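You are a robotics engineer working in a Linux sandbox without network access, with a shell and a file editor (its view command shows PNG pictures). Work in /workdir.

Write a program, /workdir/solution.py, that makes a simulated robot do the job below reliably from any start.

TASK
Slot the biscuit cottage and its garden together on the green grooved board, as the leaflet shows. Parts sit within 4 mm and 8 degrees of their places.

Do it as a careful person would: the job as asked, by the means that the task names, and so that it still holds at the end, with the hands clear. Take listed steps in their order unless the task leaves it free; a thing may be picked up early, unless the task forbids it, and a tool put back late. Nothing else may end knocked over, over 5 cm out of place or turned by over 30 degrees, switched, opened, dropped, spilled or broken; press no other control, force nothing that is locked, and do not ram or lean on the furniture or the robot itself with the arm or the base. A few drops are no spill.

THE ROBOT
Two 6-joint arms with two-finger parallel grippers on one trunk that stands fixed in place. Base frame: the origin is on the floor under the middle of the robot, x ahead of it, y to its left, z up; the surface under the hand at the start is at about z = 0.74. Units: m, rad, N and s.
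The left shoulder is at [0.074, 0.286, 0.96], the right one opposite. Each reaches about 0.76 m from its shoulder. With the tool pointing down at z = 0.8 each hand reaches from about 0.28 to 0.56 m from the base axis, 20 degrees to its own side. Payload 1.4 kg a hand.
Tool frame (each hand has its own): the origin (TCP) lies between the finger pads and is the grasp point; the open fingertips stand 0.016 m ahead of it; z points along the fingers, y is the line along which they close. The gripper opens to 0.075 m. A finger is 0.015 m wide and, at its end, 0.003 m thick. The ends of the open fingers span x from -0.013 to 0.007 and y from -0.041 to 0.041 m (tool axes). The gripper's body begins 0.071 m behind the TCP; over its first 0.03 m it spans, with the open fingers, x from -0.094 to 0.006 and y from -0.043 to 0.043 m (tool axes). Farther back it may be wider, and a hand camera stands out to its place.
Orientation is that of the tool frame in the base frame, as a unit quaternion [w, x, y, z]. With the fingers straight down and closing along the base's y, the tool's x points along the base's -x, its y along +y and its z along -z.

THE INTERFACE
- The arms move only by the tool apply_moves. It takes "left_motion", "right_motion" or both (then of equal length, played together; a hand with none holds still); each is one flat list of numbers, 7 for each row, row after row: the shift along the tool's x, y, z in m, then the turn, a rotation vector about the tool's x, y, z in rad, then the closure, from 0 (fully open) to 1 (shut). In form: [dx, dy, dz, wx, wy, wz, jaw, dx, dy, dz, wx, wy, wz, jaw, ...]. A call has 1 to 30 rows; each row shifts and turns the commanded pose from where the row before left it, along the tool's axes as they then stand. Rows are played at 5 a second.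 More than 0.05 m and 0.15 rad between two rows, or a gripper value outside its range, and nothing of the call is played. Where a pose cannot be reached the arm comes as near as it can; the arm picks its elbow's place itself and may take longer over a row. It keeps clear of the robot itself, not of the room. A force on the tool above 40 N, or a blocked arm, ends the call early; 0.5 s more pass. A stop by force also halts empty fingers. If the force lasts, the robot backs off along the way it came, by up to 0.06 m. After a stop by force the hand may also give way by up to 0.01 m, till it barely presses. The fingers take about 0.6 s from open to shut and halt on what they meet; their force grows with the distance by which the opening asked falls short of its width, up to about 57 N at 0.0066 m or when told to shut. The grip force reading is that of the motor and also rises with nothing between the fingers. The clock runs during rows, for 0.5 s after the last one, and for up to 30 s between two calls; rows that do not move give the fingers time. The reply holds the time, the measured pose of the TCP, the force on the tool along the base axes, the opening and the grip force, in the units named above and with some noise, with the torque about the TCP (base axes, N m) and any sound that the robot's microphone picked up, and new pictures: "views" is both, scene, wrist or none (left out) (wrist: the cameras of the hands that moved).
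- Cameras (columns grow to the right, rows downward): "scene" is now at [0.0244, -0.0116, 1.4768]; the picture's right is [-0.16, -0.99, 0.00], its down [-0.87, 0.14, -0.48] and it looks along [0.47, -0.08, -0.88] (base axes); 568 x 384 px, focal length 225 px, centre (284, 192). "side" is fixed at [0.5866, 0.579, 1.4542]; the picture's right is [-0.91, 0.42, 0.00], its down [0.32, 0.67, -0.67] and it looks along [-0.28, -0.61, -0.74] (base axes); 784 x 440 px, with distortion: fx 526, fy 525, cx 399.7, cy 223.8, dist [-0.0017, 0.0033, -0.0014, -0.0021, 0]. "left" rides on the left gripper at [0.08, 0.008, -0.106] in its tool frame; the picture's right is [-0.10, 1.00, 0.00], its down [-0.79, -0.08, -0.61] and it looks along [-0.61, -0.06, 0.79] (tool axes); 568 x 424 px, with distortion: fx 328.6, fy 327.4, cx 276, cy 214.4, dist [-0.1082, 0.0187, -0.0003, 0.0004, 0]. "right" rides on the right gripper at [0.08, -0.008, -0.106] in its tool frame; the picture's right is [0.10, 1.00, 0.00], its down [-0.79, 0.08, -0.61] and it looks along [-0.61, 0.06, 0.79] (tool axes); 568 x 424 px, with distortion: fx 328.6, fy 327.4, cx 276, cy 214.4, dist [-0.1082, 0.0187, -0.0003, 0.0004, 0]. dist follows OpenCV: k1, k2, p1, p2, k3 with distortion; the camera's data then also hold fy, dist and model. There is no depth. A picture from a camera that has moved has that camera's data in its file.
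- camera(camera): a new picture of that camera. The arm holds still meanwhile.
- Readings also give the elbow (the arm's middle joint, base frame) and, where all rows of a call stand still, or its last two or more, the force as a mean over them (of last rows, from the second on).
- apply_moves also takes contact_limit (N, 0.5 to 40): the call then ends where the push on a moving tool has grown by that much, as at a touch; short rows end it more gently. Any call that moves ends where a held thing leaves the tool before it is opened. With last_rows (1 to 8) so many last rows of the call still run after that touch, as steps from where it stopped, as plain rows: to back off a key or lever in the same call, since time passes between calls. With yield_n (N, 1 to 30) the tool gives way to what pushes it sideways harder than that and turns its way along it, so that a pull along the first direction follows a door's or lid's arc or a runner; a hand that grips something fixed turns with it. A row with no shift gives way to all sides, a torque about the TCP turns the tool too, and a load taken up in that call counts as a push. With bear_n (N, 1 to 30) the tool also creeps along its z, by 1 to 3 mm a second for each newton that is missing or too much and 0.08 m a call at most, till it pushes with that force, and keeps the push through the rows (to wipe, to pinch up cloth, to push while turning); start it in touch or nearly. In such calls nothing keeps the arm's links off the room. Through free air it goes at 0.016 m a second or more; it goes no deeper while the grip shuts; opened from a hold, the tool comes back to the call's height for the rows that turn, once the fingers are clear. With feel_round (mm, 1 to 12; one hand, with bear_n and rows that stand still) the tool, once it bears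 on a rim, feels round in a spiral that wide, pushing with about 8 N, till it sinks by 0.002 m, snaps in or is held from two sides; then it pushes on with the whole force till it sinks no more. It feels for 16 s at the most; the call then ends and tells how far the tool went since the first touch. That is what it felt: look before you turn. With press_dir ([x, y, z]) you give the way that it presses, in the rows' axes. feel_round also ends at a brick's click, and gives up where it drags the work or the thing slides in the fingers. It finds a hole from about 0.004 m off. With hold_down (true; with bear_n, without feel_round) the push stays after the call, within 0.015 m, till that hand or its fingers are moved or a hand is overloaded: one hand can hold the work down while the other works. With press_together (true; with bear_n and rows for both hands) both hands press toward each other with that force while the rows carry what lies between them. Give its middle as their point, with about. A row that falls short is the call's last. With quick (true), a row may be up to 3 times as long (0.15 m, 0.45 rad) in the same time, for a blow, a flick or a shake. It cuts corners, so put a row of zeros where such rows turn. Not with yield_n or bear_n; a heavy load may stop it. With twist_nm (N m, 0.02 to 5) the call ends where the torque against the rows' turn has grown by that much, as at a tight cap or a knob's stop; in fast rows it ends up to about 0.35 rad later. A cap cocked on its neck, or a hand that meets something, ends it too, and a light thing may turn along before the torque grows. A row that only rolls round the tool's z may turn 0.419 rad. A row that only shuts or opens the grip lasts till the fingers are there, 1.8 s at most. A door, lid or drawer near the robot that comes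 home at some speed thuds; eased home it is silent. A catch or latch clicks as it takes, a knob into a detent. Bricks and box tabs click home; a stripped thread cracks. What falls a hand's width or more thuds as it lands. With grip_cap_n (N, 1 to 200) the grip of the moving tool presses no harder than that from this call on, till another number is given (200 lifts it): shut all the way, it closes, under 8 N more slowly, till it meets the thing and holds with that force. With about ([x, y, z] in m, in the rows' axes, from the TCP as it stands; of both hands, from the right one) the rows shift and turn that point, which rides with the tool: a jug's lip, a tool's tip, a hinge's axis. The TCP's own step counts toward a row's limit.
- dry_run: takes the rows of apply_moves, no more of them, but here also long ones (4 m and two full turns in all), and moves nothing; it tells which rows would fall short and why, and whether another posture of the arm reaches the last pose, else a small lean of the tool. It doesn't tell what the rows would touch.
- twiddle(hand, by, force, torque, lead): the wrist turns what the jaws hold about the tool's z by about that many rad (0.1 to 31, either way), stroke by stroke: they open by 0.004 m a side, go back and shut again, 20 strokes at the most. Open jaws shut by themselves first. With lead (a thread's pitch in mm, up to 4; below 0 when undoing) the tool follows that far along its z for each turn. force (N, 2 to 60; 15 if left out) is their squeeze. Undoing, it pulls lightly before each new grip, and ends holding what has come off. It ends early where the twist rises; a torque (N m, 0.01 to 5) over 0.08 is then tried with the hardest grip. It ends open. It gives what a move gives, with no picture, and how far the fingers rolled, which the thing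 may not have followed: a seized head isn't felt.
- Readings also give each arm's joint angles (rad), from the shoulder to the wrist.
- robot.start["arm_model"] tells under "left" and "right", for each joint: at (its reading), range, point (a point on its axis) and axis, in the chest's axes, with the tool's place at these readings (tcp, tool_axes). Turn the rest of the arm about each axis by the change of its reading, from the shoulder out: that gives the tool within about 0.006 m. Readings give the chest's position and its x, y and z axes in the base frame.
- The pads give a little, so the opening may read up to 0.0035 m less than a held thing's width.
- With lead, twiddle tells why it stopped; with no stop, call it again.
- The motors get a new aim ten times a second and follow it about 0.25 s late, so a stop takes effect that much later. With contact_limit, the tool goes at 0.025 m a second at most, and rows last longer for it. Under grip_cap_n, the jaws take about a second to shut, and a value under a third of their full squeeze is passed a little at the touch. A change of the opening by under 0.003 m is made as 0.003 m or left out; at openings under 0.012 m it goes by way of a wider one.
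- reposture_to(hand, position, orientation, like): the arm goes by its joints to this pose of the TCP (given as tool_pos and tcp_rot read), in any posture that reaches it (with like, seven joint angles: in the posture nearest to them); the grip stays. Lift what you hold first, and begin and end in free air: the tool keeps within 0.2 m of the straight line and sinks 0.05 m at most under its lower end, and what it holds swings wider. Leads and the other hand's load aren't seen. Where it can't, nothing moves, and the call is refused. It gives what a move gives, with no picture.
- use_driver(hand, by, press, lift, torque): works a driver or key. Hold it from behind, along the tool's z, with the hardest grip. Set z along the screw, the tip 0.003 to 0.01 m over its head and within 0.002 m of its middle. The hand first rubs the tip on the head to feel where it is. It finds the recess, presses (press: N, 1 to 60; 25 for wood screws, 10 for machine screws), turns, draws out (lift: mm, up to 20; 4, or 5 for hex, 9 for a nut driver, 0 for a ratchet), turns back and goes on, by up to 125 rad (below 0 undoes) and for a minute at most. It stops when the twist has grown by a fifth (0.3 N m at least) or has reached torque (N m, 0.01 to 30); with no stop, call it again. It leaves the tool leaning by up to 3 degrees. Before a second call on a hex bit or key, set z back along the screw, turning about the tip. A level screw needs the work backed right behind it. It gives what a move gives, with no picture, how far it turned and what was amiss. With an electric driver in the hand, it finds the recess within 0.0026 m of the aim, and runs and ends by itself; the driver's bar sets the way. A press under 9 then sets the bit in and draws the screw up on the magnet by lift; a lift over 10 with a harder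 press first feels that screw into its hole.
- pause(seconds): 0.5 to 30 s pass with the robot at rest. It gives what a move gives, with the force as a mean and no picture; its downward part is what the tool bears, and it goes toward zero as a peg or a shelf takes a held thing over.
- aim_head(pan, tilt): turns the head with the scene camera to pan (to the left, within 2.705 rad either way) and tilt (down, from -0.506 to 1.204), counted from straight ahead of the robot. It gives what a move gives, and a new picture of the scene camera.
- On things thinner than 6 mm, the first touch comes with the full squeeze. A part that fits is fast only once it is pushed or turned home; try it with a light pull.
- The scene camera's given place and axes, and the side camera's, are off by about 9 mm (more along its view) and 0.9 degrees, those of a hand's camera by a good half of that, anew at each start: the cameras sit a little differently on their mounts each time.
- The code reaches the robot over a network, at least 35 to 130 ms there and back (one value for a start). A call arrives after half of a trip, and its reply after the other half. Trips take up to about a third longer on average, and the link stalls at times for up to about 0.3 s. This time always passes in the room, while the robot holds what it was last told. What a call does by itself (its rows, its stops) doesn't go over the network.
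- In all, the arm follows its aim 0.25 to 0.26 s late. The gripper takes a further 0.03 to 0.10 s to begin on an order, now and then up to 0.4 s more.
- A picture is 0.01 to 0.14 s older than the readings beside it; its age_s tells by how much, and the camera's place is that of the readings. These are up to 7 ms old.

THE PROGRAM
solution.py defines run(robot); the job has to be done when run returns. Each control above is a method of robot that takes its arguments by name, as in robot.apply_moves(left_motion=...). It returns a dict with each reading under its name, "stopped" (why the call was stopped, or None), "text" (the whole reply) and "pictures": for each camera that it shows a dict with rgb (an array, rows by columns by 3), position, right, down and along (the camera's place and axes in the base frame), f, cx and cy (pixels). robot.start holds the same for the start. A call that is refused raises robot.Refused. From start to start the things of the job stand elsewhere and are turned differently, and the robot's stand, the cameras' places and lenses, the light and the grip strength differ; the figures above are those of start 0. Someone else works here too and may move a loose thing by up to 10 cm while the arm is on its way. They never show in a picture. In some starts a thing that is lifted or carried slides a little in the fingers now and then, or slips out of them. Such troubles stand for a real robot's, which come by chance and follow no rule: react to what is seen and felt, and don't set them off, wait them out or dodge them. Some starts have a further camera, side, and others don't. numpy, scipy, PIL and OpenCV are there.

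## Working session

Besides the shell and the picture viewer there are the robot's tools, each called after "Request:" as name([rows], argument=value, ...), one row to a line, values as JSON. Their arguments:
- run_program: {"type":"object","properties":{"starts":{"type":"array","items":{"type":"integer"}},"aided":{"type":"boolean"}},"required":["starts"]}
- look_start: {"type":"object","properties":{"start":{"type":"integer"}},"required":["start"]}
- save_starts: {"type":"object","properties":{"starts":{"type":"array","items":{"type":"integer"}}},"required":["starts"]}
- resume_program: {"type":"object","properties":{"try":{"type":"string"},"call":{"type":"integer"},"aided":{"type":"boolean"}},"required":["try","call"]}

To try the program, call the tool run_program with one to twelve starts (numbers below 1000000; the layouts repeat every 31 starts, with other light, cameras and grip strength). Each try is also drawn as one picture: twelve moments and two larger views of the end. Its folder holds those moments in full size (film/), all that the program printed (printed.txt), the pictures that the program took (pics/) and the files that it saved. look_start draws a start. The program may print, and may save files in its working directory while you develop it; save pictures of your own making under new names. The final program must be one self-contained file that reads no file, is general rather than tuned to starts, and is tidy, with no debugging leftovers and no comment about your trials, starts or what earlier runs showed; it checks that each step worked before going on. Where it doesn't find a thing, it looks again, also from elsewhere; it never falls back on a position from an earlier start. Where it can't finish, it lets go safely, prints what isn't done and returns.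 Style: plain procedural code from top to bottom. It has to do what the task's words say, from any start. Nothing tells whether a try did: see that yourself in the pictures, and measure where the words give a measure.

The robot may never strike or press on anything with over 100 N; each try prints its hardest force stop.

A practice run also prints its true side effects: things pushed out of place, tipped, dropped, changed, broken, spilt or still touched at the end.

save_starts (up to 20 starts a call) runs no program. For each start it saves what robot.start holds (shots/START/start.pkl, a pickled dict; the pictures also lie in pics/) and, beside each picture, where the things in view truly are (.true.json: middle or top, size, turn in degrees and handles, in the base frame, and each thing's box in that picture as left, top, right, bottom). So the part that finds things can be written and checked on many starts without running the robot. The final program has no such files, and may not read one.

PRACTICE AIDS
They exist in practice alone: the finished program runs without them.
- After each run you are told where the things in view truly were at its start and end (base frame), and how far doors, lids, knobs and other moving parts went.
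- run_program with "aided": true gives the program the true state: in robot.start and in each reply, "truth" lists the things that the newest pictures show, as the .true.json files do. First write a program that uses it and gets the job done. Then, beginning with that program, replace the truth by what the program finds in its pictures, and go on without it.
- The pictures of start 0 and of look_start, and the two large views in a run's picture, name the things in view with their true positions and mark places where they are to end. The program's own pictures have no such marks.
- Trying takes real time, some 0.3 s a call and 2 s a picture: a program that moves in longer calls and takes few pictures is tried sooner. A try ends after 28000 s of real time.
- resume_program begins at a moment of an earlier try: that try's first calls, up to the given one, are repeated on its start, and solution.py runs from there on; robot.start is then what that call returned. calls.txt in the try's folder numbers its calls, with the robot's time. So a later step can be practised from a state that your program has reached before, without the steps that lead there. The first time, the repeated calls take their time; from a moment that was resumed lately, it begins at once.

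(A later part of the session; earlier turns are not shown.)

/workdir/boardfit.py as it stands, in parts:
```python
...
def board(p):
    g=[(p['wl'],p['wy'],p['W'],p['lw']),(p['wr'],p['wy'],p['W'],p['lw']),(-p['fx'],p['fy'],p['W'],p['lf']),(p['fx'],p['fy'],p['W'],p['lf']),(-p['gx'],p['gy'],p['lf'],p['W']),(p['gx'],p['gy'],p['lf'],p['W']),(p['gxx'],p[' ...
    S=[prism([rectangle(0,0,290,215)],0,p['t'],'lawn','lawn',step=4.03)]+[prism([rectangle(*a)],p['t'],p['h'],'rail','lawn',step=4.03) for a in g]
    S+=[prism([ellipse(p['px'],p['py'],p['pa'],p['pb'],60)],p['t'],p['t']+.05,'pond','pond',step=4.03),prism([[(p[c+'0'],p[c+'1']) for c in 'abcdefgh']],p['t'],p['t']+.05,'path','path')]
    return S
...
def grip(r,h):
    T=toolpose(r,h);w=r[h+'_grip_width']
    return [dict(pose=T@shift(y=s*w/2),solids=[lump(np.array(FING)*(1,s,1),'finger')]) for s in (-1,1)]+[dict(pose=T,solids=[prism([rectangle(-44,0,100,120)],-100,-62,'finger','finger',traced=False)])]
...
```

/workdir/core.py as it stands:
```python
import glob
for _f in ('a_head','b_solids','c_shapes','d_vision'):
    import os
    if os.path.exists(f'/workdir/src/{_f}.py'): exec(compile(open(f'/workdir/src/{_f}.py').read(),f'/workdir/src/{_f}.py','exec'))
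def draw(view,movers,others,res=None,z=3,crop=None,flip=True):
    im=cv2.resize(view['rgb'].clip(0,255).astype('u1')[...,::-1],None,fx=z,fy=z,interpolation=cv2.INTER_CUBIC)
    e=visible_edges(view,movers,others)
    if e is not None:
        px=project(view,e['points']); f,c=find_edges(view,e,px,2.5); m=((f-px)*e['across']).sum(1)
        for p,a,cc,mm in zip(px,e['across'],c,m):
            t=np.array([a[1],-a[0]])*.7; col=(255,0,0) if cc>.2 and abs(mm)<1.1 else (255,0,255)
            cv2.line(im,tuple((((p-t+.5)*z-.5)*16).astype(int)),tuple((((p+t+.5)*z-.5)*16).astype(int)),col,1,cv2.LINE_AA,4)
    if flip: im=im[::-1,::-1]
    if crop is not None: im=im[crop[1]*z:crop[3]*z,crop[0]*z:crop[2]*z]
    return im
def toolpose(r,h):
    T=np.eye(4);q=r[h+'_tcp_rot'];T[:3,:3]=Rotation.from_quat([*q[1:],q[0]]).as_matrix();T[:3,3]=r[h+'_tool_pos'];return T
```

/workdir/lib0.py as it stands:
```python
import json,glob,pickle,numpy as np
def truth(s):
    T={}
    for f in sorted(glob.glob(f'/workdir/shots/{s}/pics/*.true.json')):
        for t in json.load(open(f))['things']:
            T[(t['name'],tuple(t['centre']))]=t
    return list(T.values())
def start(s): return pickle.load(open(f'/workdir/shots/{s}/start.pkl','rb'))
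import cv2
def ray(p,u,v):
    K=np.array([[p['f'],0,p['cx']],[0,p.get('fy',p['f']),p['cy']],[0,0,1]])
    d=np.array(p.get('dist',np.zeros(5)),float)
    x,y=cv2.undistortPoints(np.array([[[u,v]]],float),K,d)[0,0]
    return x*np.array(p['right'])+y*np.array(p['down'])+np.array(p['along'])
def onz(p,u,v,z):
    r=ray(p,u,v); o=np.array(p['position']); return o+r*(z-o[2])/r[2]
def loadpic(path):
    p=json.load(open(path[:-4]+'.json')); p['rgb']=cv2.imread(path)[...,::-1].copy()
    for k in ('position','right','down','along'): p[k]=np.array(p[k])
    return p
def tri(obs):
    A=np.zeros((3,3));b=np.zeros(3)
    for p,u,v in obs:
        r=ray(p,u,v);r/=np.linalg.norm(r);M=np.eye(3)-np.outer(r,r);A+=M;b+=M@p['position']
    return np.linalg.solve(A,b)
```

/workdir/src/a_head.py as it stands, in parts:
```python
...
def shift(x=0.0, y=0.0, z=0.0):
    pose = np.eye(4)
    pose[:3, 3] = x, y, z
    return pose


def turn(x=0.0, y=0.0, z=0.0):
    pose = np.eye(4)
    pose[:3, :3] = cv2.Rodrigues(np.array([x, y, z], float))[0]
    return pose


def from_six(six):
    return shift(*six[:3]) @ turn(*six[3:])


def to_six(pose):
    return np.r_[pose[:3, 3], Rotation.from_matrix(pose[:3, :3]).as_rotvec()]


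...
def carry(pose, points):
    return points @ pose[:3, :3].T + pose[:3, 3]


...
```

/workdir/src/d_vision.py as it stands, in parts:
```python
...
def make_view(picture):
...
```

```bash
cd /workdir; cat > src/e_arm.py <<'E'
# ---------------------------------------------------------------- the arms' geometry

SHOULDER = {"left": np.array([0.06, 0.3, 0.96]), "right": np.array([0.06, -0.3, 0.96])}
UPPER, FORE, KINK, WRIST, HAND, CRANK, OUTSET = 0.264, 0.2522, 0.2402, 0.074, 0.1663, 0.044, 0.02
JOINT_LOW = np.array([-2.5, -1.536, KINK, -1.536, -1.536, -2.059])
JOINT_HIGH = np.array([2.5, 2.059, 3.054, 1.536, 1.536, 2.059])
DOWN = turn(y=np.pi)


def joints_for(hand, tool):
    """The six joint angles (elbow up) that give this tool pose, and how far they stay from their ends."""
    x_axis, z_axis = tool[:3, 0], tool[:3, 2]
    wrist = tool[:3, 3] - CRANK * x_axis - HAND * z_axis - SHOULDER[hand]
    pan = np.arctan2(wrist[1], wrist[0])
    outward, aside = np.array([np.cos(pan), np.sin(pan), 0]), np.array([-np.sin(pan), np.cos(pan), 0])
    pitch = np.arctan2(-z_axis[2], z_axis @ outward)
    out = np.hypot(wrist[0], wrist[1]) - OUTSET - WRIST * np.cos(pitch)
    up = wrist[2] + WRIST * np.sin(pitch)
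    span = np.hypot(out, up)
    lift = np.pi / 2 - np.arctan2(up, out) - np.arccos(min((UPPER ** 2 + span ** 2 - FORE ** 2) / (2 * UPPER * span), 1))
    elbow = KINK + np.arccos(np.clip((span ** 2 - UPPER ** 2 - FORE ** 2) / (2 * UPPER * FORE), -1, 1))
    x_unrolled = -np.sin(pitch) * outward - (0, 0, np.cos(pitch))
    roll = np.arctan2(np.cross(x_unrolled, x_axis) @ z_axis, x_unrolled @ x_axis)
    joints = np.array([pan, lift, elbow, pitch - lift - elbow + np.pi / 2, np.arcsin(np.clip(z_axis @ aside, -1, 1)), roll])
    return joints, min((joints - JOINT_LOW).min(), (JOINT_HIGH - joints).min(), 6 * (UPPER + FORE - span))


def links_at(hand, joints):
    """The frames of the six joints, and last the tool's."""
    pan, lift, elbow, pitch, yaw, roll = joints
    frames = [shift(*SHOULDER[hand]) @ turn(z=pan)]
    for step in (shift(x=OUTSET) @ turn(y=lift),
                 shift(z=UPPER) @ turn(y=elbow - np.pi / 2),
                 shift(x=FORE * np.cos(KINK), z=FORE * np.sin(KINK)) @ turn(y=pitch),
                 shift(x=WRIST) @ turn(z=yaw),
                 turn(y=np.pi / 2) @ turn(z=roll),
                 shift(x=CRANK, z=HAND)):
        frames.append(frames[-1] @ step)
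    return frames


E
sed -i "s/'d_vision')/'d_vision','e_arm')/" core.py
cat > dev2.py <<'E'
from core import *
import pickle
class Dev:
    def __init__(s,robot):
        s.robot=robot; s.log=[dict(robot.start)]; s.jaw={'left':0,'right':0}; s.last=robot.start
        s.cmd={h:toolpose(robot.start,h) for h in HANDS}
    def go(s,h,T,jaw=None,hold=0,step=.035,joint=False,quiet=False,**k):
        T0=s.cmd[h]
        if jaw is None: jaw=s.jaw[h]
        s.jaw[h]=jaw
        q0,q1=joints_for(h,T0)[0],joints_for(h,T)[0]
        if joints_for(h,T)[1]<0: print('UNREACHABLE',h,T[:3,3],joints_for(h,T))
        six=to_six(inv(T0)@T)
        n=int(max(1,np.ceil(np.linalg.norm(six[:3])/step),np.ceil(np.linalg.norm(six[3:])/.14)))
        while True:
            path=[T0]+[links_at(h,q0+(q1-q0)*i/n)[-1] if joint and i<n else T0@from_six(six*i/n) for i in range(1,n+1)]
            rows=[to_six(inv(a)@b) for a,b in zip(path,path[1:])]
            if max(np.linalg.norm(r[:3]) for r in rows)<.045 and max(np.linalg.norm(r[3:]) for r in rows)<.145: break
            n+=1
        rows=[[*map(float,r),jaw] for r in rows]+[[0,0,0,0,0,0,jaw]]*hold
        while len(rows)>30:
            s.robot.apply_moves(**{h+'_motion':sum(rows[:30],[])}); rows=rows[30:]
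        r=s.robot.apply_moves(**{h+'_motion':sum(rows,[])},**k)
        s.cmd[h]=T; M=toolpose(r,h)
        extra=[l for l in r['text'].split('\n') if ':' not in l[:22] and 'allow a turn' not in l or 'sound' in l]
        if not quiet: print(h,'cmd',T[:3,3].round(4),'err',((M[:3,3]-T[:3,3])*1000).round(1),(to_six(M@inv(T))[3:]/DEG).round(2),r['stopped'],r[h+'_force'],r[h+'_grip_width'],r['t'],extra)
        r=dict(r,cmd=T,hand=h)
        if r['stopped'] or 'out of reach' in r['text']: s.cmd[h]=M
        s.log.append(r); s.last=r
        return r
    def save(s): pickle.dump(s.log,open('log.pkl','wb'))
E
cat > solution.py <<'E'
import sys; sys.path.insert(0,'/workdir')
from dev2 import *
def run(robot):
    d=Dev(robot); go=d.go
    b=[t for t in robot.start['truth'] if t['name'].startswith('groo')][0]; c=np.array(b['centre'])
    rng=np.random.default_rng(1)
    park={'left':shift(.25,.36,1.0)@DOWN,'right':shift(.25,-.33,1.0)@DOWN}
    for h in HANDS: go(h,park[h],joint=True)
    for h in HANDS:
        n=0
        while n<16:
            T=shift(c[0]+rng.uniform(-.1,.06),c[1]+rng.uniform(-.09,.09),rng.uniform(.85,.92))@turn(z=rng.uniform(-2.5,2.5))@turn(rng.uniform(-.3,.3),rng.uniform(-.4,.4))@DOWN
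            cam=T@shift(.08,0,-.106); ax=T[:3,:3]@[-.45,0,.89]; hit=cam[:3,3]+ax*(.745-cam[2,3])/ax[2]
            if joints_for(h,T)[1]<.1 or np.linalg.norm(hit[:2]-c[:2])>.07: continue
            go(h,T,joint=True,hold=1,views='wrist',quiet=True); n+=1
        T=shift(c[0]-.03,c[1],.85)@turn(z=-1.2 if h=='left' else 1.2)@DOWN
        go(h,T,joint=True,hold=1,views='wrist')
        for ax in range(3):
            for k,s in enumerate([1,1,1,1,1,-1,-1,-1,-1,-1,-1,-1]):
                T=shift(*np.eye(3)[ax]*s*MM)@T
                go(h,T,views='wrist' if k in (4,11) else 'none')
        go(h,park[h],joint=True)
    d.save()
E
python3 -c "
from core import *
for h in HANDS:
  T=shift(.4,.05,.85)@turn(.2,.3,1)@DOWN; q,m=joints_for(h,T); print(q,m,np.abs(links_at(h,q)[-1]-T).max())"
```

```text
[-0.47906413  1.01486042  0.91326705  1.53408637 -0.13110768 -1.46826075] 0.001913626143906555 1.1102230246251565e-16
[ 0.74096534  1.37580363  0.2402      1.76547199  0.25113555 -0.29988536] -0.3556014927874305 0.042899466605498704
```

Request:
run_program(starts=[5,15,22], aided=true)

```text
start 5: the program ran to its end; ended at 172 s after 110 calls; force stops 0; side effects: none; picture: runs/007_start5/film.png
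truly, at the start (base frame, m): grooved board middle [0.374, -0.005, 0.747], turned -86.0 degrees; wall biscuit middle [0.429, 0.265, 0.778], turned -82.0 degrees; wall biscuit middle [0.388, 0.259, 0.778], turned -82.0 degrees; gable biscuit middle [0.513, 0.276, 0.807], turned -82.0 degrees; gable biscuit middle [0.471, 0.27, 0.807], turned -82.0 degrees; cleft tree biscuit middle [0.481, -0.346, 0.784], turned -94.0 degrees; pointed tree biscuit middle [0.533, -0.258, 0.793], turned -94.0 degrees; frog biscuit middle [0.488, -0.254, 0.775], turned -94.0 degrees; toadstool biscuit middle [0.437, -0.343, 0.772], turned -94.0 degrees; fence biscuit middle [0.392, -0.34, 0.767], turned -94.0 degrees; fence biscuit middle [0.398, -0.248, 0.767], turned -94.0 degrees; fence biscuit middle [0.347, -0.337, 0.767], turned -94.0 degrees; fence biscuit middle [0.353, -0.245, 0.767], turned -94.0 degrees; gate biscuit middle [0.443, -0.251, 0.771], turned -94.0 degrees; roof biscuit middle [0.309, 0.233, 0.744], turned -99.0 degrees; roof biscuit middle [0.223, 0.228, 0.744], turned -87.0 degrees
truly, at the end (base frame, m): grooved board middle [0.374, -0.005, 0.747], turned -86.0 degrees; wall biscuit middle [0.429, 0.265, 0.778], turned -82.0 degrees; wall biscuit middle [0.388, 0.259, 0.778], turned -82.0 degrees; gable biscuit middle [0.513, 0.276, 0.807], turned -82.0 degrees; gable biscuit middle [0.471, 0.27, 0.807], turned -82.0 degrees; cleft tree biscuit middle [0.481, -0.346, 0.784], turned -94.0 degrees; pointed tree biscuit middle [0.533, -0.258, 0.793], turned -94.0 degrees; frog biscuit middle [0.488, -0.254, 0.775], turned -94.0 degrees; toadstool biscuit middle [0.437, -0.343, 0.772], turned -94.0 degrees; fence biscuit middle [0.392, -0.34, 0.767], turned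 -94.0 degrees; fence biscuit middle [0.398, -0.248, 0.767], turned -94.0 degrees; fence biscuit middle [0.347, -0.337, 0.767], turned -94.0 degrees; fence biscuit middle [0.353, -0.245, 0.767], turned -94.0 degrees; gate biscuit middle [0.443, -0.251, 0.771], turned -94.0 degrees; roof biscuit middle [0.309, 0.233, 0.744], turned -99.0 degrees; roof biscuit middle [0.223, 0.228, 0.744], turned -87.0 degrees
  0.21] None [-0.8, -1.9, -0.2] 0.0749 151.5 []
right cmd [ 0.342 -0.001  0.85 ] err [-0.8 -2.  -1.2] [-0.16  0.44  0.21] None [-0.9, -2.3, -0.2] 0.0749 152.3 []
right cmd [0.342 0.    0.85 ] err [ 0.  -1.4  0. ] [0.06 0.32 0.15] None [-2.7, -2.6, -1.0] 0.0749 153.2 []
right cmd [ 0.342 -0.001  0.85 ] err [ 0.4 -0.5  0.2] [0.06 0.32 0.15] None [0.0, 0.2, -0.2] 0.0749 154.0 []
right cmd [ 0.342 -0.002  0.85 ] err [-0.1  0.4 -0.1] [0.06 0.32 0.15] None [4.8, 2.6, -0.3] 0.0749 154.8 []
right cmd [ 0.342 -0.003  0.85 ] err [ 0.   0.1 -1. ] [-0.1   0.35  0.15] None [1.3, 2.0, 1.2] 0.0749 155.6 []
right cmd [ 0.342 -0.004  0.85 ] err [-1.  -1.1 -2.3] [-0.39  0.57  0.06] None [3.0, 3.1, 0.8] 0.0749 156.4 []
right cmd [ 0.342 -0.005  0.85 ] err [-1.1 -0.1 -2.4] [-0.29  0.63  0.06] None [2.6, 3.2, 0.2] 0.0749 157.3 []
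right cmd [ 0.342 -0.006  0.85 ] err [-0.9  0.1 -3.1] [-0.36  0.73  0.06] None [1.4, 2.9, 0.1] 0.0749 158.1 []
right cmd [ 0.342 -0.007  0.85 ] err [-1.3  0.1 -2.6] [-0.36  0.73  0.06] None [1.4, 2.7, 0.6] 0.0749 159.1 []
right cmd [ 0.342 -0.007  0.851] err [-1.4  0.1 -3.6] [-0.36  0.73  0.06] None [2.1, 0.9, 0.1] 0.0749 159.9 []
right cmd [ 0.342 -0.007  0.852] err [-1.3 -0.4 -4.4] [-0.52  0.76  0.06] None [-2.3, -2.7, -1.1] 0.0749 160.7 []
right cmd [ 0.342 -0.007  0.853] err [-0.9  0.4 -4.6] [-0.39  0.57  0.06] None [1.0, 0.6, -0.6] 0.0749 161.6 []
right cmd [ 0.342 -0.007  0.854] err [-1.1  0.1 -4.7] [-0.39  0.57  0.06] None [-0.4, -0.3, -0.5] 0.0749 162.4 []
right cmd [ 0.342 -0.007  0.855] err [-1.   0.1 -5.7] [-0.39  0.57  0.06] None [0.0, -0.5, -1.0] 0.0749 163.2 []
right cmd [ 0.342 -0.007  0.854] err [-1.   0.1 -4.7] [-0.39  0.57  0.06] None [-0.1, 1.5, -0.6] 0.0749 164.0 []
right cmd [ 0.342 -0.007  0.853] err [-1.2  0.4 -3.7] [-0.23  0.54  0.06] None [0.0, 1.7, -0.9] 0.0749 164.8 []
right cmd [ 0.342 -0.007  0.852] err [-1.3  0.6 -2.8] [-0.23  0.54  0.15] None [1.0, 1.6, -0.5] 0.0749 165.7 []
right cmd [ 0.342 -0.007  0.851] err [-1.4  0.6 -2. ] [-0.23  0.54  0.15] None [1.8, 1.3, -0.5] 0.0749 166.5 []
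right cmd [ 0.342 -0.007  0.85 ] err [-1.6  0.7 -1.7] [-0.23  0.54  0.15] None [2.0, 1.7, -0.3] 0.0749 167.3 []
right cmd [ 0.342 -0.007  0.849] err [-1.  -0.1 -0.5] [-0.23  0.54  0.06] None [7.3, 8.2, -0.5] 0.0749 168.1 []
right cmd [ 0.342 -0.007  0.848] err [-1.7  0.8 -0.6] [-0.23  0.54  0.15] None [6.8, 7.4, -0.1] 0.0749 169.0 []
right cmd [ 0.25 -0.33  1.  ] err [ 3.  -0.2  0.4] [-0.34 -0.34  0.23] None [4.0, 1.7, 2.8] 0.0749 171.8 []

start 15: the program ran to its end; ended at 156 s after 110 calls; force stops 0; side effects: none; picture: runs/007_start15/film.png
truly, at the start (base frame, m): grooved board middle [0.37, -0.053, 0.747], turned -88.0 degrees; wall biscuit middle [0.444, 0.222, 0.778], turned -80.0 degrees; wall biscuit middle [0.402, 0.215, 0.778], turned -80.0 degrees; gable biscuit middle [0.527, 0.237, 0.807], turned -80.0 degrees; gable biscuit middle [0.485, 0.23, 0.807], turned -80.0 degrees; cleft tree biscuit middle [0.458, -0.362, 0.784], turned -86.0 degrees; pointed tree biscuit middle [0.497, -0.267, 0.793], turned -86.0 degrees; frog biscuit middle [0.452, -0.27, 0.775], turned -86.0 degrees; toadstool biscuit middle [0.414, -0.365, 0.772], turned -86.0 degrees; fence biscuit middle [0.369, -0.368, 0.767], turned -86.0 degrees; fence biscuit middle [0.363, -0.276, 0.767], turned -86.0 degrees; fence biscuit middle [0.324, -0.371, 0.767], turned -86.0 degrees; fence biscuit middle [0.318, -0.279, 0.767], turned -86.0 degrees; gate biscuit middle [0.407, -0.273, 0.771], turned -86.0 degrees; roof biscuit middle [0.316, 0.237, 0.744], turned -100.0 degrees; roof biscuit middle [0.227, 0.234, 0.744], turned -87.0 degrees
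truly, at the end (base frame, m): grooved board middle [0.37, -0.053, 0.747], turned -88.0 degrees; wall biscuit middle [0.444, 0.222, 0.778], turned -80.0 degrees; wall biscuit middle [0.402, 0.215, 0.778], turned -80.0 degrees; gable biscuit middle [0.527, 0.237, 0.807], turned -80.0 degrees; gable biscuit middle [0.485, 0.23, 0.807], turned -80.0 degrees; cleft tree biscuit middle [0.458, -0.362, 0.784], turned -86.0 degrees; pointed tree biscuit middle [0.497, -0.267, 0.793], turned -86.0 degrees; frog biscuit middle [0.452, -0.27, 0.775], turned -86.0 degrees; toadstool biscuit middle [0.414, -0.365, 0.772], turned -86.0 degrees; fence biscuit middle [0.369, -0.368, 0.767], turned -86.0 degrees; fence biscuit middle [0.363, -0.276, 0.767], turned -86.0 degrees; fence biscuit middle [0.324, -0.371, 0.767], turned -86.0 degrees; fence biscuit middle [0.318, -0.279, 0.767], turned -86.0 degrees; gate biscuit middle [0.407, -0.273, 0.771], turned -86.0 degrees; roof biscuit middle [0.316, 0.237, 0.744], turned -100.0 degrees; roof biscuit middle [0.227, 0.234, 0.744], turned -87.0 degrees
-1.  -2.3 -2.1] [-0.    0.41  0.15] None [-3.5, -3.9, -2.8] 0.075 137.4 []
right cmd [ 0.338 -0.049  0.85 ] err [-0.4 -2.4 -1.7] [0.06 0.32 0.15] None [0.1, -0.7, -1.2] 0.075 138.2 []
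right cmd [ 0.338 -0.048  0.85 ] err [-1.  -2.3 -1.7] [0.06 0.32 0.15] None [-0.7, -1.1, 0.3] 0.075 138.9 []
right cmd [ 0.338 -0.049  0.85 ] err [-0.3 -2.8 -1.6] [ 0.06  0.32 -0.1 ] None [-4.2, -4.1, -0.3] 0.075 139.7 []
right cmd [ 0.338 -0.05   0.85 ] err [-0.6 -0.9 -1.7] [0.12 0.22 0.06] None [-0.6, -1.0, 0.1] 0.075 140.4 []
right cmd [ 0.338 -0.051  0.85 ] err [-0.2  0.1 -1.5] [0.22 0.29 0.06] None [2.0, 1.4, -0.1] 0.075 141.2 []
right cmd [ 0.338 -0.052  0.85 ] err [-0.2 -0.2 -2.7] [ 0.06  0.32 -0.1 ] None [-1.5, 0.1, 1.3] 0.075 141.9 []
right cmd [ 0.338 -0.053  0.85 ] err [-1.2 -0.1 -2. ] [-0.    0.41 -0.1 ] None [2.2, 2.2, -0.4] 0.075 142.7 []
right cmd [ 0.338 -0.054  0.85 ] err [-1.4  1.2 -2.2] [-0.    0.41 -0.1 ] None [1.3, 1.2, -0.4] 0.075 143.4 []
right cmd [ 0.338 -0.055  0.85 ] err [-2.2  1.2 -2.5] [-0.16  0.44 -0.1 ] None [1.3, 2.7, -0.2] 0.075 144.2 []
right cmd [ 0.338 -0.055  0.851] err [-2.   0.7 -3.3] [-0.16  0.44 -0.1 ] None [-0.5, 2.1, -1.0] 0.075 144.9 []
right cmd [ 0.338 -0.055  0.852] err [-1.7  0.7 -3.6] [-0.16  0.44 -0.1 ] None [0.0, 1.7, -0.9] 0.075 145.7 []
right cmd [ 0.338 -0.055  0.853] err [-2.5  1.5 -3.6] [-0.    0.41  0.15] None [5.6, 4.1, -2.1] 0.075 146.5 []
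right cmd [ 0.338 -0.055  0.854] err [-1.5  0.8 -3.7] [-0.    0.41 -0.1 ] None [0.8, -0.1, -0.8] 0.075 147.2 []
right cmd [ 0.338 -0.055  0.855] err [-1.1  0.8 -3.6] [ 0.06  0.32 -0.1 ] None [4.0, 5.8, -1.2] 0.075 148.0 []
right cmd [ 0.338 -0.055  0.854] err [-1.4  0.7 -3. ] [-0.    0.41 -0.1 ] None [0.0, 0.5, -1.1] 0.075 148.7 []
right cmd [ 0.338 -0.055  0.853] err [-1.3  0.8 -2.1] [-0.03  0.25 -0.1 ] None [-1.3, 0.2, -0.9] 0.075 149.5 []
right cmd [ 0.338 -0.055  0.852] err [-1.3  0.6 -1.2] [-0.    0.41 -0.1 ] None [1.1, 1.3, 0.8] 0.075 150.2 []
right cmd [ 0.338 -0.055  0.851] err [-1.4  0.8 -0.6] [ 0.06  0.32 -0.1 ] None [1.0, 2.1, 0.1] 0.075 151.0 []
right cmd [ 0.338 -0.055  0.85 ] err [-0.9  0.8  0. ] [ 0.06  0.32 -0.1 ] None [1.5, 1.7, 0.2] 0.075 151.7 []
right cmd [ 0.338 -0.055  0.849] err [-1.   0.4  0. ] [0.06 0.32 0.06] None [0.4, 0.1, 0.5] 0.075 152.5 []
right cmd [ 0.338 -0.055  0.848] err [-1.4  0.5 -0.1] [0.06 0.32 0.06] None [0.8, 1.1, 0.5] 0.075 153.2 []
right cmd [ 0.25 -0.33  1.  ] err [ 2.4  0.2 -2. ] [-0.11  0.    0.46] None [-3.7, 1.9, -1.9] 0.075 155.8 []

start 22: the program ran to its end; ended at 164 s after 110 calls; force stops 0; side effects: none; picture: runs/007_start22/film.png
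truly, at the start (base frame, m): grooved board middle [0.406, -0.025, 0.747], turned -88.0 degrees; wall biscuit middle [0.429, 0.283, 0.778], turned -93.0 degrees; wall biscuit middle [0.387, 0.286, 0.778], turned -93.0 degrees; gable biscuit middle [0.513, 0.278, 0.807], turned -93.0 degrees; gable biscuit middle [0.471, 0.281, 0.807], turned -93.0 degrees; cleft tree biscuit middle [0.46, -0.336, 0.784], turned -90.0 degrees; pointed tree biscuit middle [0.505, -0.244, 0.793], turned -90.0 degrees; frog biscuit middle [0.46, -0.244, 0.775], turned -90.0 degrees; toadstool biscuit middle [0.415, -0.336, 0.772], turned -90.0 degrees; fence biscuit middle [0.37, -0.336, 0.767], turned -90.0 degrees; fence biscuit middle [0.37, -0.244, 0.767], turned -90.0 degrees; fence biscuit middle [0.325, -0.336, 0.767], turned -90.0 degrees; fence biscuit middle [0.325, -0.244, 0.767], turned -90.0 degrees; gate biscuit middle [0.415, -0.244, 0.771], turned -90.0 degrees; roof biscuit middle [0.316, 0.272, 0.744], turned -87.0 degrees; roof biscuit middle [0.226, 0.192, 0.744], turned -77.0 degrees
truly, at the end (base frame, m): grooved board middle [0.406, -0.025, 0.747], turned -88.0 degrees; wall biscuit middle [0.429, 0.283, 0.778], turned -93.0 degrees; wall biscuit middle [0.387, 0.286, 0.778], turned -93.0 degrees; gable biscuit middle [0.513, 0.278, 0.807], turned -93.0 degrees; gable biscuit middle [0.471, 0.281, 0.807], turned -93.0 degrees; cleft tree biscuit middle [0.46, -0.336, 0.784], turned -90.0 degrees; pointed tree biscuit middle [0.505, -0.244, 0.793], turned -90.0 degrees; frog biscuit middle [0.46, -0.244, 0.775], turned -90.0 degrees; toadstool biscuit middle [0.415, -0.336, 0.772], turned -90.0 degrees; fence biscuit middle [0.37, -0.336, 0.767], turned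 -90.0 degrees; fence biscuit middle [0.37, -0.244, 0.767], turned -90.0 degrees; fence biscuit middle [0.325, -0.336, 0.767], turned -90.0 degrees; fence biscuit middle [0.325, -0.244, 0.767], turned -90.0 degrees; gate biscuit middle [0.415, -0.244, 0.771], turned -90.0 degrees; roof biscuit middle [0.316, 0.272, 0.744], turned -87.0 degrees; roof biscuit middle [0.226, 0.192, 0.744], turned -77.0 degrees
 -1.8] [-0.16  0.44 -0.1 ] None [-3.4, -3.0, -1.9] 0.075 144.7 []
right cmd [ 0.374 -0.021  0.85 ] err [ 0.1 -0.2 -1.4] [-0.03  0.25 -0.1 ] None [-1.6, -1.2, 0.1] 0.075 145.5 []
right cmd [ 0.374 -0.02   0.85 ] err [0.9 0.7 0.4] [ 0.25  0.03 -0.04] None [-6.3, -6.0, -0.4] 0.075 146.2 []
right cmd [ 0.374 -0.021  0.85 ] err [1.7 1.4 0.6] [ 0.22 -0.12 -0.1 ] None [1.3, -0.7, 1.0] 0.075 147.0 []
right cmd [ 0.374 -0.022  0.85 ] err [ 1.4  1.9 -0.1] [ 0.25  0.03 -0.1 ] None [1.3, 1.9, 0.1] 0.075 147.8 []
right cmd [ 0.374 -0.023  0.85 ] err [ 0.6  0.2 -1.2] [-0.1   0.35 -0.26] None [4.3, 4.1, -0.6] 0.075 148.5 []
right cmd [ 0.374 -0.024  0.85 ] err [ 0.3  1.7 -1.6] [-0.1   0.35 -0.26] None [2.2, 1.6, 0.2] 0.075 149.4 []
right cmd [ 0.374 -0.025  0.85 ] err [-0.2  1.3 -2.5] [-0.23  0.54 -0.26] None [1.5, 1.6, -0.8] 0.075 150.2 []
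right cmd [ 0.374 -0.026  0.85 ] err [-1.5  0.4 -3.4] [-0.36  0.73 -0.2 ] None [2.7, 3.1, -0.5] 0.075 150.9 []
right cmd [ 0.374 -0.027  0.85 ] err [-2.3  0.5 -3.2] [-0.45  0.66 -0.2 ] None [-3.6, -3.5, -0.8] 0.075 151.7 []
right cmd [ 0.374 -0.027  0.851] err [-2.5  0.5 -3.9] [-0.45  0.66 -0.2 ] None [1.1, 1.2, 0.4] 0.075 152.5 []
right cmd [ 0.374 -0.027  0.852] err [-2.2  0.5 -3.9] [-0.39  0.57 -0.2 ] None [2.2, 2.4, -0.4] 0.075 153.2 []
right cmd [ 0.374 -0.027  0.853] err [-2.1  0.9 -4.6] [-0.32  0.47 -0.2 ] None [5.7, 6.9, -0.6] 0.075 154.0 []
right cmd [ 0.374 -0.027  0.854] err [-2.2  0.3 -5.4] [-0.39  0.57 -0.2 ] None [0.8, 1.2, -0.6] 0.075 154.7 []
right cmd [ 0.374 -0.027  0.855] err [-2.9  0.5 -6.3] [-0.36  0.73 -0.2 ] None [-3.7, -3.6, -0.6] 0.075 155.5 []
right cmd [ 0.374 -0.027  0.854] err [-2.   0.2 -5. ] [-0.32  0.47 -0.2 ] None [0.5, 0.7, -0.8] 0.075 156.3 []
right cmd [ 0.374 -0.027  0.853] err [-1.2  1.3 -3.2] [-0.26  0.38 -0.26] None [-2.4, -1.2, -0.3] 0.075 157.0 []
right cmd [ 0.374 -0.027  0.852] err [-0.9  1.4 -2.2] [-0.16  0.44 -0.26] None [-1.6, -0.9, -0.8] 0.075 157.8 []
right cmd [ 0.374 -0.027  0.851] err [-0.6  1.1 -1.3] [-0.16  0.44 -0.26] None [0.8, 2.5, -1.3] 0.075 158.6 []
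right cmd [ 0.374 -0.027  0.85 ] err [-1.2  0.5 -1.6] [-0.26  0.38 -0.26] None [0.6, 2.1, 0.0] 0.075 159.3 []
right cmd [ 0.374 -0.027  0.849] err [-1.   0.5 -0.6] [-0.16  0.44 -0.26] None [2.5, 2.7, 0.2] 0.075 160.1 []
right cmd [ 0.374 -0.027  0.848] err [-1.   0.6  0.2] [-0.16  0.44 -0.26] None [0.0, 0.6, 0.0] 0.075 160.8 []
right cmd [ 0.25 -0.33  1.  ] err [5.7 1.2 0.8] [-0.23 -0.11  0.57] None [5.8, 1.6, 2.4] 0.075 163.7 []
```

```bash
cd /workdir; cat > armcal.py <<'E'
from boardfit import *
import sys
PB={'t': 5, 'h': 14, 'W': 14.7, 'lw': 115.1, 'wl': -81, 'wr': -9, 'wy': 35.5, 'lf': 75.2, 'fx': 132, 'fy': -39.5, 'gx': 72, 'gy': -91.5, 'gxx': 0, 'lg': 51.3, 'tx': -85, 'ty': -52.5, 'lt': 29.2, 'rx': 62, 'ry': -34.5, 'lr': 51.3, 'cx': 84.3, 'cy': 55.5, 'lc': 79.6, 'px': 65.4, 'py': -43.5, 'pa': 42.2, 'pb': 33.5, 'a0': -54, 'a1': -5.5, 'b0': -45.7, 'b1': -43.6, 'c0': -14.2, 'c1': -65.1, 'd0': -8.57, 'd1': -95.0, 'e0': 9.91, 'e1': -93.0, 'f0': 2.34, 'f1': -54.55, 'g0': -30, 'g1': -32.6, 'h0': -36.6, 'h1': -1.7,'cu':0,'cv':0}
if __name__=='__main__':
  S=board(PB);D={};VV=[]
  for s in (5,15,22):
    L=pickle.load(open(f'runs/007_start{s}/log.pkl','rb'));b=[t for t in truth(s) if t['name'].startswith('groo')][0]
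    B=dict(pose=shift(*b['centre'][:2],.74)@turn(z=b['yaw']*DEG),solids=S)
    for i,r in enumerate(L[1:],1):
        h=r['hand']
        if h not in r.get('pictures',{}): continue
        v=make_view(r['pictures'][h]);G=grip(r,h)
        f=fit(v,[B],G,v['pose'],[.008]*3+[.05]*3,slide=40,spans=(30,20,12,8,4,2.5,2))
        C=inv(f['motion'])@v['pose']
        q=np.array(r[h+'_joint angles'])[[0,1,3,4,5,6]];qp=np.array(L[i-1][h+'_joint angles'])[[0,1,3,4,5,6]]
        T=toolpose(r,h)
        D.setdefault((s,h),[]).append(dict(T=T,Tp=toolpose(L[i-1],h),Cr=v['pose'],C=C,share=f['share'],sig=f['sigma'],cmd=r['cmd']))
    for h in HANDS: print(s,h,[round(float(d['share']),2) for d in D[s,h]])
  pickle.dump(D,open('armcal.pkl','wb'))
E
python3 armcal.py
cat > armcal2.py <<'E'
from core import *
import pickle
from scipy.optimize import least_squares
np.set_printoptions(linewidth=200,suppress=True,precision=2)
D=pickle.load(open('armcal.pkl','rb'));U=np.r_[[1e3]*3,[1/DEG]*3]
def grav(h,q):
    F=links_at(h,q);AX=[2,1,1,1,2,2];ms=[(1,.0,(0,0,0)),(1,1.2,(0,0,.13)),(2,1.0,(.12,0,.05)),(3,.45,(.05,0,0)),(4,.4,(.02,0,0)),(5,.7,(0.01,0,.06))]
    return np.array([sum(np.cross(carry(F[k],np.array(c))-F[j][:3,3],[0,0,-9.8*m])@F[j][:3,AX[j]] for k,m,c in ms if k>=j) for j in range(6)])
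for (s,h),L in D.items():
    L=[d for d in L if d['share']>.5]
    for d in L: d['q']=joints_for(h,d['T'])[0]; d['g']=grav(h,d['q']); d['dir']=np.sign(d['q']-joints_for(h,d['Tp'])[0])
    M0=inv(L[0]['T'])@L[0]['Cr']
    print('==',s,h)
    for name in ('off','off+sag','off+sag+sgn','off+sag+dir'):
        def res(x):
            o=[]
            for d in L[:17]:
                dq=x[:6]+('sag' in name)*x[15:21]*d['g']+('sgn' in name)*x[21:27]*np.tanh(d['g']*5)+('dir' in name)*x[21:27]*d['dir']
                C=shift(x[12],x[13],0)@shift(.4,0,0)@turn(z=x[14])@shift(-.4,0,0)@links_at(h,d['q']+dq)[-1]@M0@from_six(x[6:12])
                o.append(to_six(inv(C)@d['C'])*U*[1,1,1,3,3,3])
            return np.r_[np.ravel(o),x/np.r_[[.05]*6,[.004]*3,[.008]*3,.0005,.0005,.006,[.02]*6,[.02]*6]]
        r=least_squares(res,np.zeros(27));x=r.x
        e=r.fun[:-27].reshape(-1,6)/[1,1,1,3,3,3]
        print(name,'rms',np.sqrt((e**2).mean(0)),'dq',x[:6]/DEG,'mount',x[6:12]*U,'sag',x[15:21]/DEG,x[21:27]/DEG)
    for a,b in zip(L[16:],L[17:]): print('  small',(b['T'][:3,3]-a['T'][:3,3])*1e3,((b['C']@inv(M0))[:3,3]-(a['C']@inv(M0))[:3,3])*1e3, to_six(inv(b['Cr'])@b['C']@inv(inv(a['Cr'])@a['C']))[3:]/DEG)
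E
python3 armcal2.py
```

```text
5 left [0.77, 0.88, 0.71, 0.84, 0.81, 0.84, 0.8, 0.91, 0.8, 0.86, 0.8, 0.81, 0.74, 0.82, 0.8, 0.8, 0.84, 0.83, 0.84, 0.82, 0.84, 0.83, 0.83]
5 right [0.87, 0.84, 0.8, 0.87, 0.81, 0.86, 0.8, 0.8, 0.81, 0.8, 0.85, 0.81, 0.81, 0.89, 0.79, 0.89, 0.82, 0.82, 0.81, 0.83, 0.83, 0.83, 0.82]
15 left [0.81, 0.89, 0.89, 0.78, 0.84, 0.92, 0.82, 0.88, 0.82, 0.89, 0.85, 0.8, 0.81, 0.81, 0.86, 0.8, 0.88, 0.87, 0.87, 0.83, 0.88, 0.87, 0.87]
15 right [0.8, 0.82, 0.81, 0.8, 0.75, 0.73, 0.79, 0.83, 0.76, 0.76, 0.86, 0.81, 0.76, 0.81, 0.86, 0.8, 0.83, 0.8, 0.82, 0.82, 0.81, 0.81, 0.81]
22 left [0.73, 0.9, 0.66, 0.89, 0.76, 0.87, 0.81, 0.92, 0.82, 0.9, 0.79, 0.87, 0.8, 0.81, 0.8, 0.8, 0.88, 0.88, 0.88, 0.86, 0.87, 0.88, 0.86]
22 right [0.84, 0.87, 0.81, 0.89, 0.8, 0.86, 0.77, 0.77, 0.86, 0.83, 0.81, 0.8, 0.85, 0.87, 0.82, 0.86, 0.85, 0.85, 0.84, 0.81, 0.82, 0.82, 0.82]
== 5 left
off rms [0.8  0.91 0.75 0.15 0.14 0.2 ] dq [-1.25 -1.44  2.52 -3.82  1.76 -1.36] mount [ 2.58  4.32  0.27 -0.32 -0.03 -0.15] sag [0. 0. 0. 0. 0. 0.] [0. 0. 0. 0. 0. 0.]
off+sag rms [0.79 0.84 0.4  0.12 0.14 0.2 ] dq [-1.26 -2.74  2.1  -3.75  1.8  -1.32] mount [ 2.65  3.74  0.87 -0.25 -0.   -0.14] sag [0.   0.12 0.09 0.19 0.54 0.22] [0. 0. 0. 0. 0. 0.]
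off+sag+sgn rms [0.8  0.83 0.38 0.12 0.14 0.18] dq [-1.26 -2.4   2.06 -3.72  1.8  -1.33] mount [ 2.66  3.59  1.02 -0.25 -0.   -0.14] sag [ 0.    0.12  0.03 -0.18  0.05  0.14] [ 0.   -0.38  0.33  0.15  0.16  0.69]
off+sag+dir rms [0.76 0.82 0.4  0.12 0.14 0.19] dq [-1.27 -2.72  2.38 -3.9   1.8  -1.33] mount [ 2.82  4.11  0.27 -0.25  0.   -0.14] sag [-0.    0.12  0.06  0.12  0.5   0.2 ] [-0.03 -0.08 -0.12 -0.07 -0.01 -0.02]
  small [ 3.9 -1.2  0.3] [ 4.   -0.92 -0.12] [ 0.08 -0.02 -0.04]
  small [-6.   4.1 -3.1] [-4.72  5.72 -3.68] [ 0.16  0.18 -0.16]
  small [-0.8  3.9 -0.7] [-2.13  2.63 -0.61] [-0.08 -0.08  0.16]
  small [ 1.  -8.1  4.6] [ 3.2  -7.13  5.09] [-0.12  0.08 -0.18]
  small [0.9 0.1 3.5] [ 0.08 -0.21  3.36] [ 0.06 -0.06  0.04]
  small [-0.2  0.4 -4.4] [-0.52  0.41 -4.17] [ 0.03 -0.02 -0.  ]
== 5 right
off rms [0.62 1.29 0.86 0.16 0.17 0.19] dq [ 0.86 -0.93  2.21 -4.04  0.26 -4.21] mount [-0.05 -3.35 -2.65 -0.23  0.08 -0.06] sag [0. 0. 0. 0. 0. 0.] [0. 0. 0. 0. 0. 0.]
off+sag rms [0.56 1.01 0.76 0.19 0.15 0.19] dq [ 0.86 -2.63  1.77 -3.85  0.23 -4.21] mount [ 0.06 -4.17 -1.22 -0.15  0.07 -0.08] sag [0.   0.14 0.1  0.27 0.54 0.3 ] [0. 0. 0. 0. 0. 0.]
off+sag+sgn rms [0.55 1.02 0.72 0.18 0.14 0.17] dq [ 0.85 -2.31  1.91 -3.8   0.21 -4.21] mount [ 0.13 -4.31 -1.16 -0.12  0.1  -0.06] sag [ 0.    0.14  0.01 -0.47  0.05  0.21] [-0.   -0.37  0.3   0.3   0.18  1.04]
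off+sag+dir rms [0.58 0.91 0.69 0.18 0.13 0.15] dq [ 0.85 -2.48  2.04 -3.94  0.21 -4.21] mount [ 0.19 -3.94 -1.9  -0.15  0.08 -0.07] sag [-0.    0.14  0.04  0.23  0.43  0.1 ] [-0.04 -0.09 -0.11 -0.06 -0.04 -0.16]
  small [ 3.6  1.9 -0.1] [ 2.43  2.43 -0.12] [ 0.13  0.2  -0.2 ]
  small [-6.  -2.3 -3.9] [-4.95 -3.12 -4.19] [ 0.05 -0.12  0.11]
  small [-0.5  3.7  1.8] [-0.19  3.83  2.01] [-0.04 -0.01 -0.  ]
  small [-1.3 -5.5 -2.6] [-3.22 -4.24 -2.99] [ 0.07  0.16 -0.17]
  small [0.3 0.  1.9] [0.53 0.25 1.93] [-0.07 -0.03  0.  ]
  small [-0.7  0.7 -1.9] [-0.39 -0.52 -2.01] [ 0.09 -0.02  0.08]
== 15 left
off rms [1.01 1.15 1.06 0.18 0.15 0.17] dq [ 2.24  1.3  -1.38  3.22 -2.11 -2.63] mount [ 0.69 -4.43 -5.9   0.03  0.04 -0.09] sag [0. 0. 0. 0. 0. 0.] [0. 0. 0. 0. 0. 0.]
off+sag rms [0.98 1.1  0.88 0.16 0.19 0.17] dq [ 2.26  1.68  0.21  3.35 -2.15 -2.6 ] mount [ 0.78 -5.06 -5.24 -0.    0.04 -0.09] sag [ 0.   -0.03 -0.36  1.25  0.08  0.22] [0. 0. 0. 0. 0. 0.]
off+sag+sgn rms [0.96 1.1  0.88 0.15 0.19 0.16] dq [ 2.26  1.45  0.51  3.37 -2.15 -2.61] mount [ 0.8  -5.21 -5.14  0.    0.04 -0.09] sag [-0.   -0.03 -0.45  0.65 -0.05  0.15] [0.   0.23 0.08 0.27 0.05 0.76]
off+sag+dir rms [0.72 0.87 0.73 0.12 0.19 0.15] dq [ 2.25  1.48 -1.14  3.28 -2.11 -2.63] mount [ 0.54 -4.09 -6.44 -0.02 -0.02 -0.13] sag [-0.    0.01 -0.12  0.77 -0.11  0.21] [-0.15  0.07  0.25  0.03 -0.11  0.05]
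  small [ 5.3  0.3 -0.3] [ 4.64  0.04 -0.5 ] [-0.01 -0.04 -0.01]
  small [-5.5  2.3 -4.4] [-4.31  3.72 -4.74] [ 0.21  0.07 -0.22]
  small [-1.2  5.  -0.6] [-3.    3.86 -0.5 ] [ 0.1  -0.17  0.11]
  small [ 2.8 -7.8  4.8] [ 3.82 -7.43  5.33] [-0.24  0.12  0.06]
  small [-0.6 -1.2  4.9] [ 0.52 -0.8   4.54] [ 0.03  0.08 -0.11]
  small [-1.8  2.  -8.2] [-2.01  2.21 -7.95] [ 0.06 -0.02 -0.02]
== 15 right
off rms [1.1  1.5  0.83 0.14 0.16 0.18] dq [-0.77  1.94 -2.03  2.87 -1.1  -0.67] mount [ 1.66  6.56  1.64 -0.11 -0.29 -0.31] sag [0. 0. 0. 0. 0. 0.] [0. 0. 0. 0. 0. 0.]
off+sag rms [1.02 1.36 0.8  0.14 0.2  0.17] dq [-0.78  2.44 -3.52  2.99 -1.12 -0.7 ] mount [ 1.75  6.2   2.11 -0.09 -0.25 -0.29] sag [ 0.   -0.06  0.27  0.63 -0.19  0.17] [0. 0. 0. 0. 0. 0.]
off+sag+sgn rms [1.02 1.37 0.8  0.13 0.2  0.17] dq [-0.78  2.11 -2.95  3.03 -1.14 -0.7 ] mount [ 1.79  6.14  2.16 -0.1  -0.23 -0.27] sag [ 0.   -0.06  0.25  0.15 -0.09  0.12] [-0.    0.34 -0.47  0.18 -0.05  0.58]
off+sag+dir rms [0.91 1.08 0.51 0.13 0.18 0.14] dq [-0.74  2.43 -3.81  3.03 -1.1  -0.74] mount [ 1.91  6.31  2.41 -0.12 -0.28 -0.32] sag [-0.   -0.05  0.32  0.59 -0.31  0.1 ] [-0.2   0.03  0.08  0.07 -0.01 -0.01]
  small [ 4.3  1.4 -1.4] [ 3.77  3.04 -1.19] [-0.3   0.13 -0.2 ]
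  small [-7.5 -3.3 -1.8] [-6.41 -5.06 -2.37] [ 0.12 -0.07  0.23]
  small [-0.9  4.2  1.1] [-0.7   4.31  1.4 ] [-0.05 -0.05 -0.03]
  small [-1.2 -3.5 -0.8] [-2.36 -2.27 -0.7 ] [ 0.01  0.11 -0.16]
  small [ 1.1 -0.4  3.9] [0.74 0.16 3.39] [0.04 0.07 0.  ]
  small [-0.3 -0.3 -3.5] [-0.28 -1.14 -2.81] [ 0.02 -0.03  0.04]
== 22 left
off rms [1.44 1.95 0.92 0.17 0.17 0.15] dq [ 1.27  1.89 -2.63  4.22  0.08 -0.25] mount [  0.89   0.42 -11.75   0.13  -0.1   -0.13] sag [0. 0. 0. 0. 0. 0.] [0. 0. 0. 0. 0. 0.]
off+sag rms [1.42 1.85 0.81 0.17 0.2  0.16] dq [ 1.26  2.74 -3.32  4.37  0.04 -0.23] mount [  1.05  -0.08 -11.26   0.11  -0.09  -0.12] sag [ 0.   -0.07  0.07  1.22  0.17  0.13] [0. 0. 0. 0. 0. 0.]
off+sag+sgn rms [1.41 1.85 0.81 0.17 0.21 0.16] dq [ 1.26  2.37 -2.88  4.39  0.03 -0.24] mount [  1.09  -0.18 -11.19   0.12  -0.08  -0.12] sag [ 0.   -0.07  0.07  0.57  0.14  0.07] [ 0.    0.38 -0.46  0.25  0.02  0.35]
off+sag+dir rms [1.02 1.26 0.68 0.19 0.24 0.15] dq [ 1.26  3.59 -4.58  4.58  0.11 -0.29] mount [  0.79   1.22 -12.77  -0.02  -0.21  -0.21] sag [-0.   -0.09  0.17  0.65 -0.33  0.03] [-0.22  0.34  0.66  0.2  -0.15  0.06]
  small [ 4.8 -0.3 -0.6] [ 4.98 -0.5  -0.41] [-0.17  0.06  0.01]
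  small [-7.4  4.7 -4.6] [-6.15  6.46 -4.44] [ 0.22 -0.01 -0.25]
  small [-1.6  3.3 -0.8] [-2.75  2.31 -0.99] [ 0.12 -0.08  0.08]
  small [ 3.2 -6.8  5.6] [ 4.84 -5.87  5.73] [-0.24  0.16 -0.05]
  small [-1.1 -0.1  3.3] [-1.01 -0.33  3.17] [-0.04  0.02  0.02]
  small [ 0.1 -0.1 -5.4] [-0.82 -0.47 -4.93] [0.03 0.01 0.07]
== 22 right
off rms [0.49 0.73 0.79 0.18 0.16 0.22] dq [ 0.46  0.62  0.11 -0.53 -2.16  1.6 ] mount [ 3.63  4.06 -5.59  0.49 -0.04 -0.11] sag [0. 0. 0. 0. 0. 0.] [0. 0. 0. 0. 0. 0.]
off+sag rms [0.46 0.71 0.78 0.15 0.17 0.21] dq [ 0.45  0.   -0.88 -0.39 -2.2   1.59] mount [ 3.76  3.64 -4.8   0.45 -0.   -0.09] sag [ 0.    0.05  0.19  0.34 -0.59  0.08] [0. 0. 0. 0. 0. 0.]
off+sag+sgn rms [0.45 0.72 0.76 0.14 0.18 0.2 ] dq [ 0.45  0.01 -0.49 -0.34 -2.23  1.6 ] mount [ 3.81  3.63 -4.77  0.41  0.03 -0.06] sag [-0.    0.05  0.13 -0.21 -0.12  0.06] [ 0.    0.   -0.08  0.21 -0.22  0.32]
off+sag+dir rms [0.47 0.39 0.54 0.14 0.15 0.14] dq [ 0.45  0.01 -0.8  -0.44 -2.2   1.5 ] mount [ 4.05  3.96 -5.04  0.44 -0.01 -0.11] sag [-0.    0.06  0.18  0.28 -0.65 -0.01] [-0.13 -0.03  0.01  0.01 -0.01 -0.07]
  small [3.7 2.  0.6] [2.75 2.69 0.51] [ 0.04  0.11 -0.13]
  small [-6.5 -3.9 -4.8] [-5.69 -5.2  -5.05] [ 0.11 -0.09  0.16]
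  small [0.2 7.4 4.4] [0.84 7.61 4.63] [-0.2  -0.1  -0.12]
  small [-3.2 -7.2 -3.6] [-5.16 -6.09 -3.75] [ 0.16  0.21 -0.09]
  small [-0.6  0.   1.9] [0.49 0.27 1.87] [-0.17 -0.08 -0.03]
  small [ 1.9  0.1 -0.5] [ 0.77 -0.09 -0.3 ] [0.17 0.09 0.01]
```

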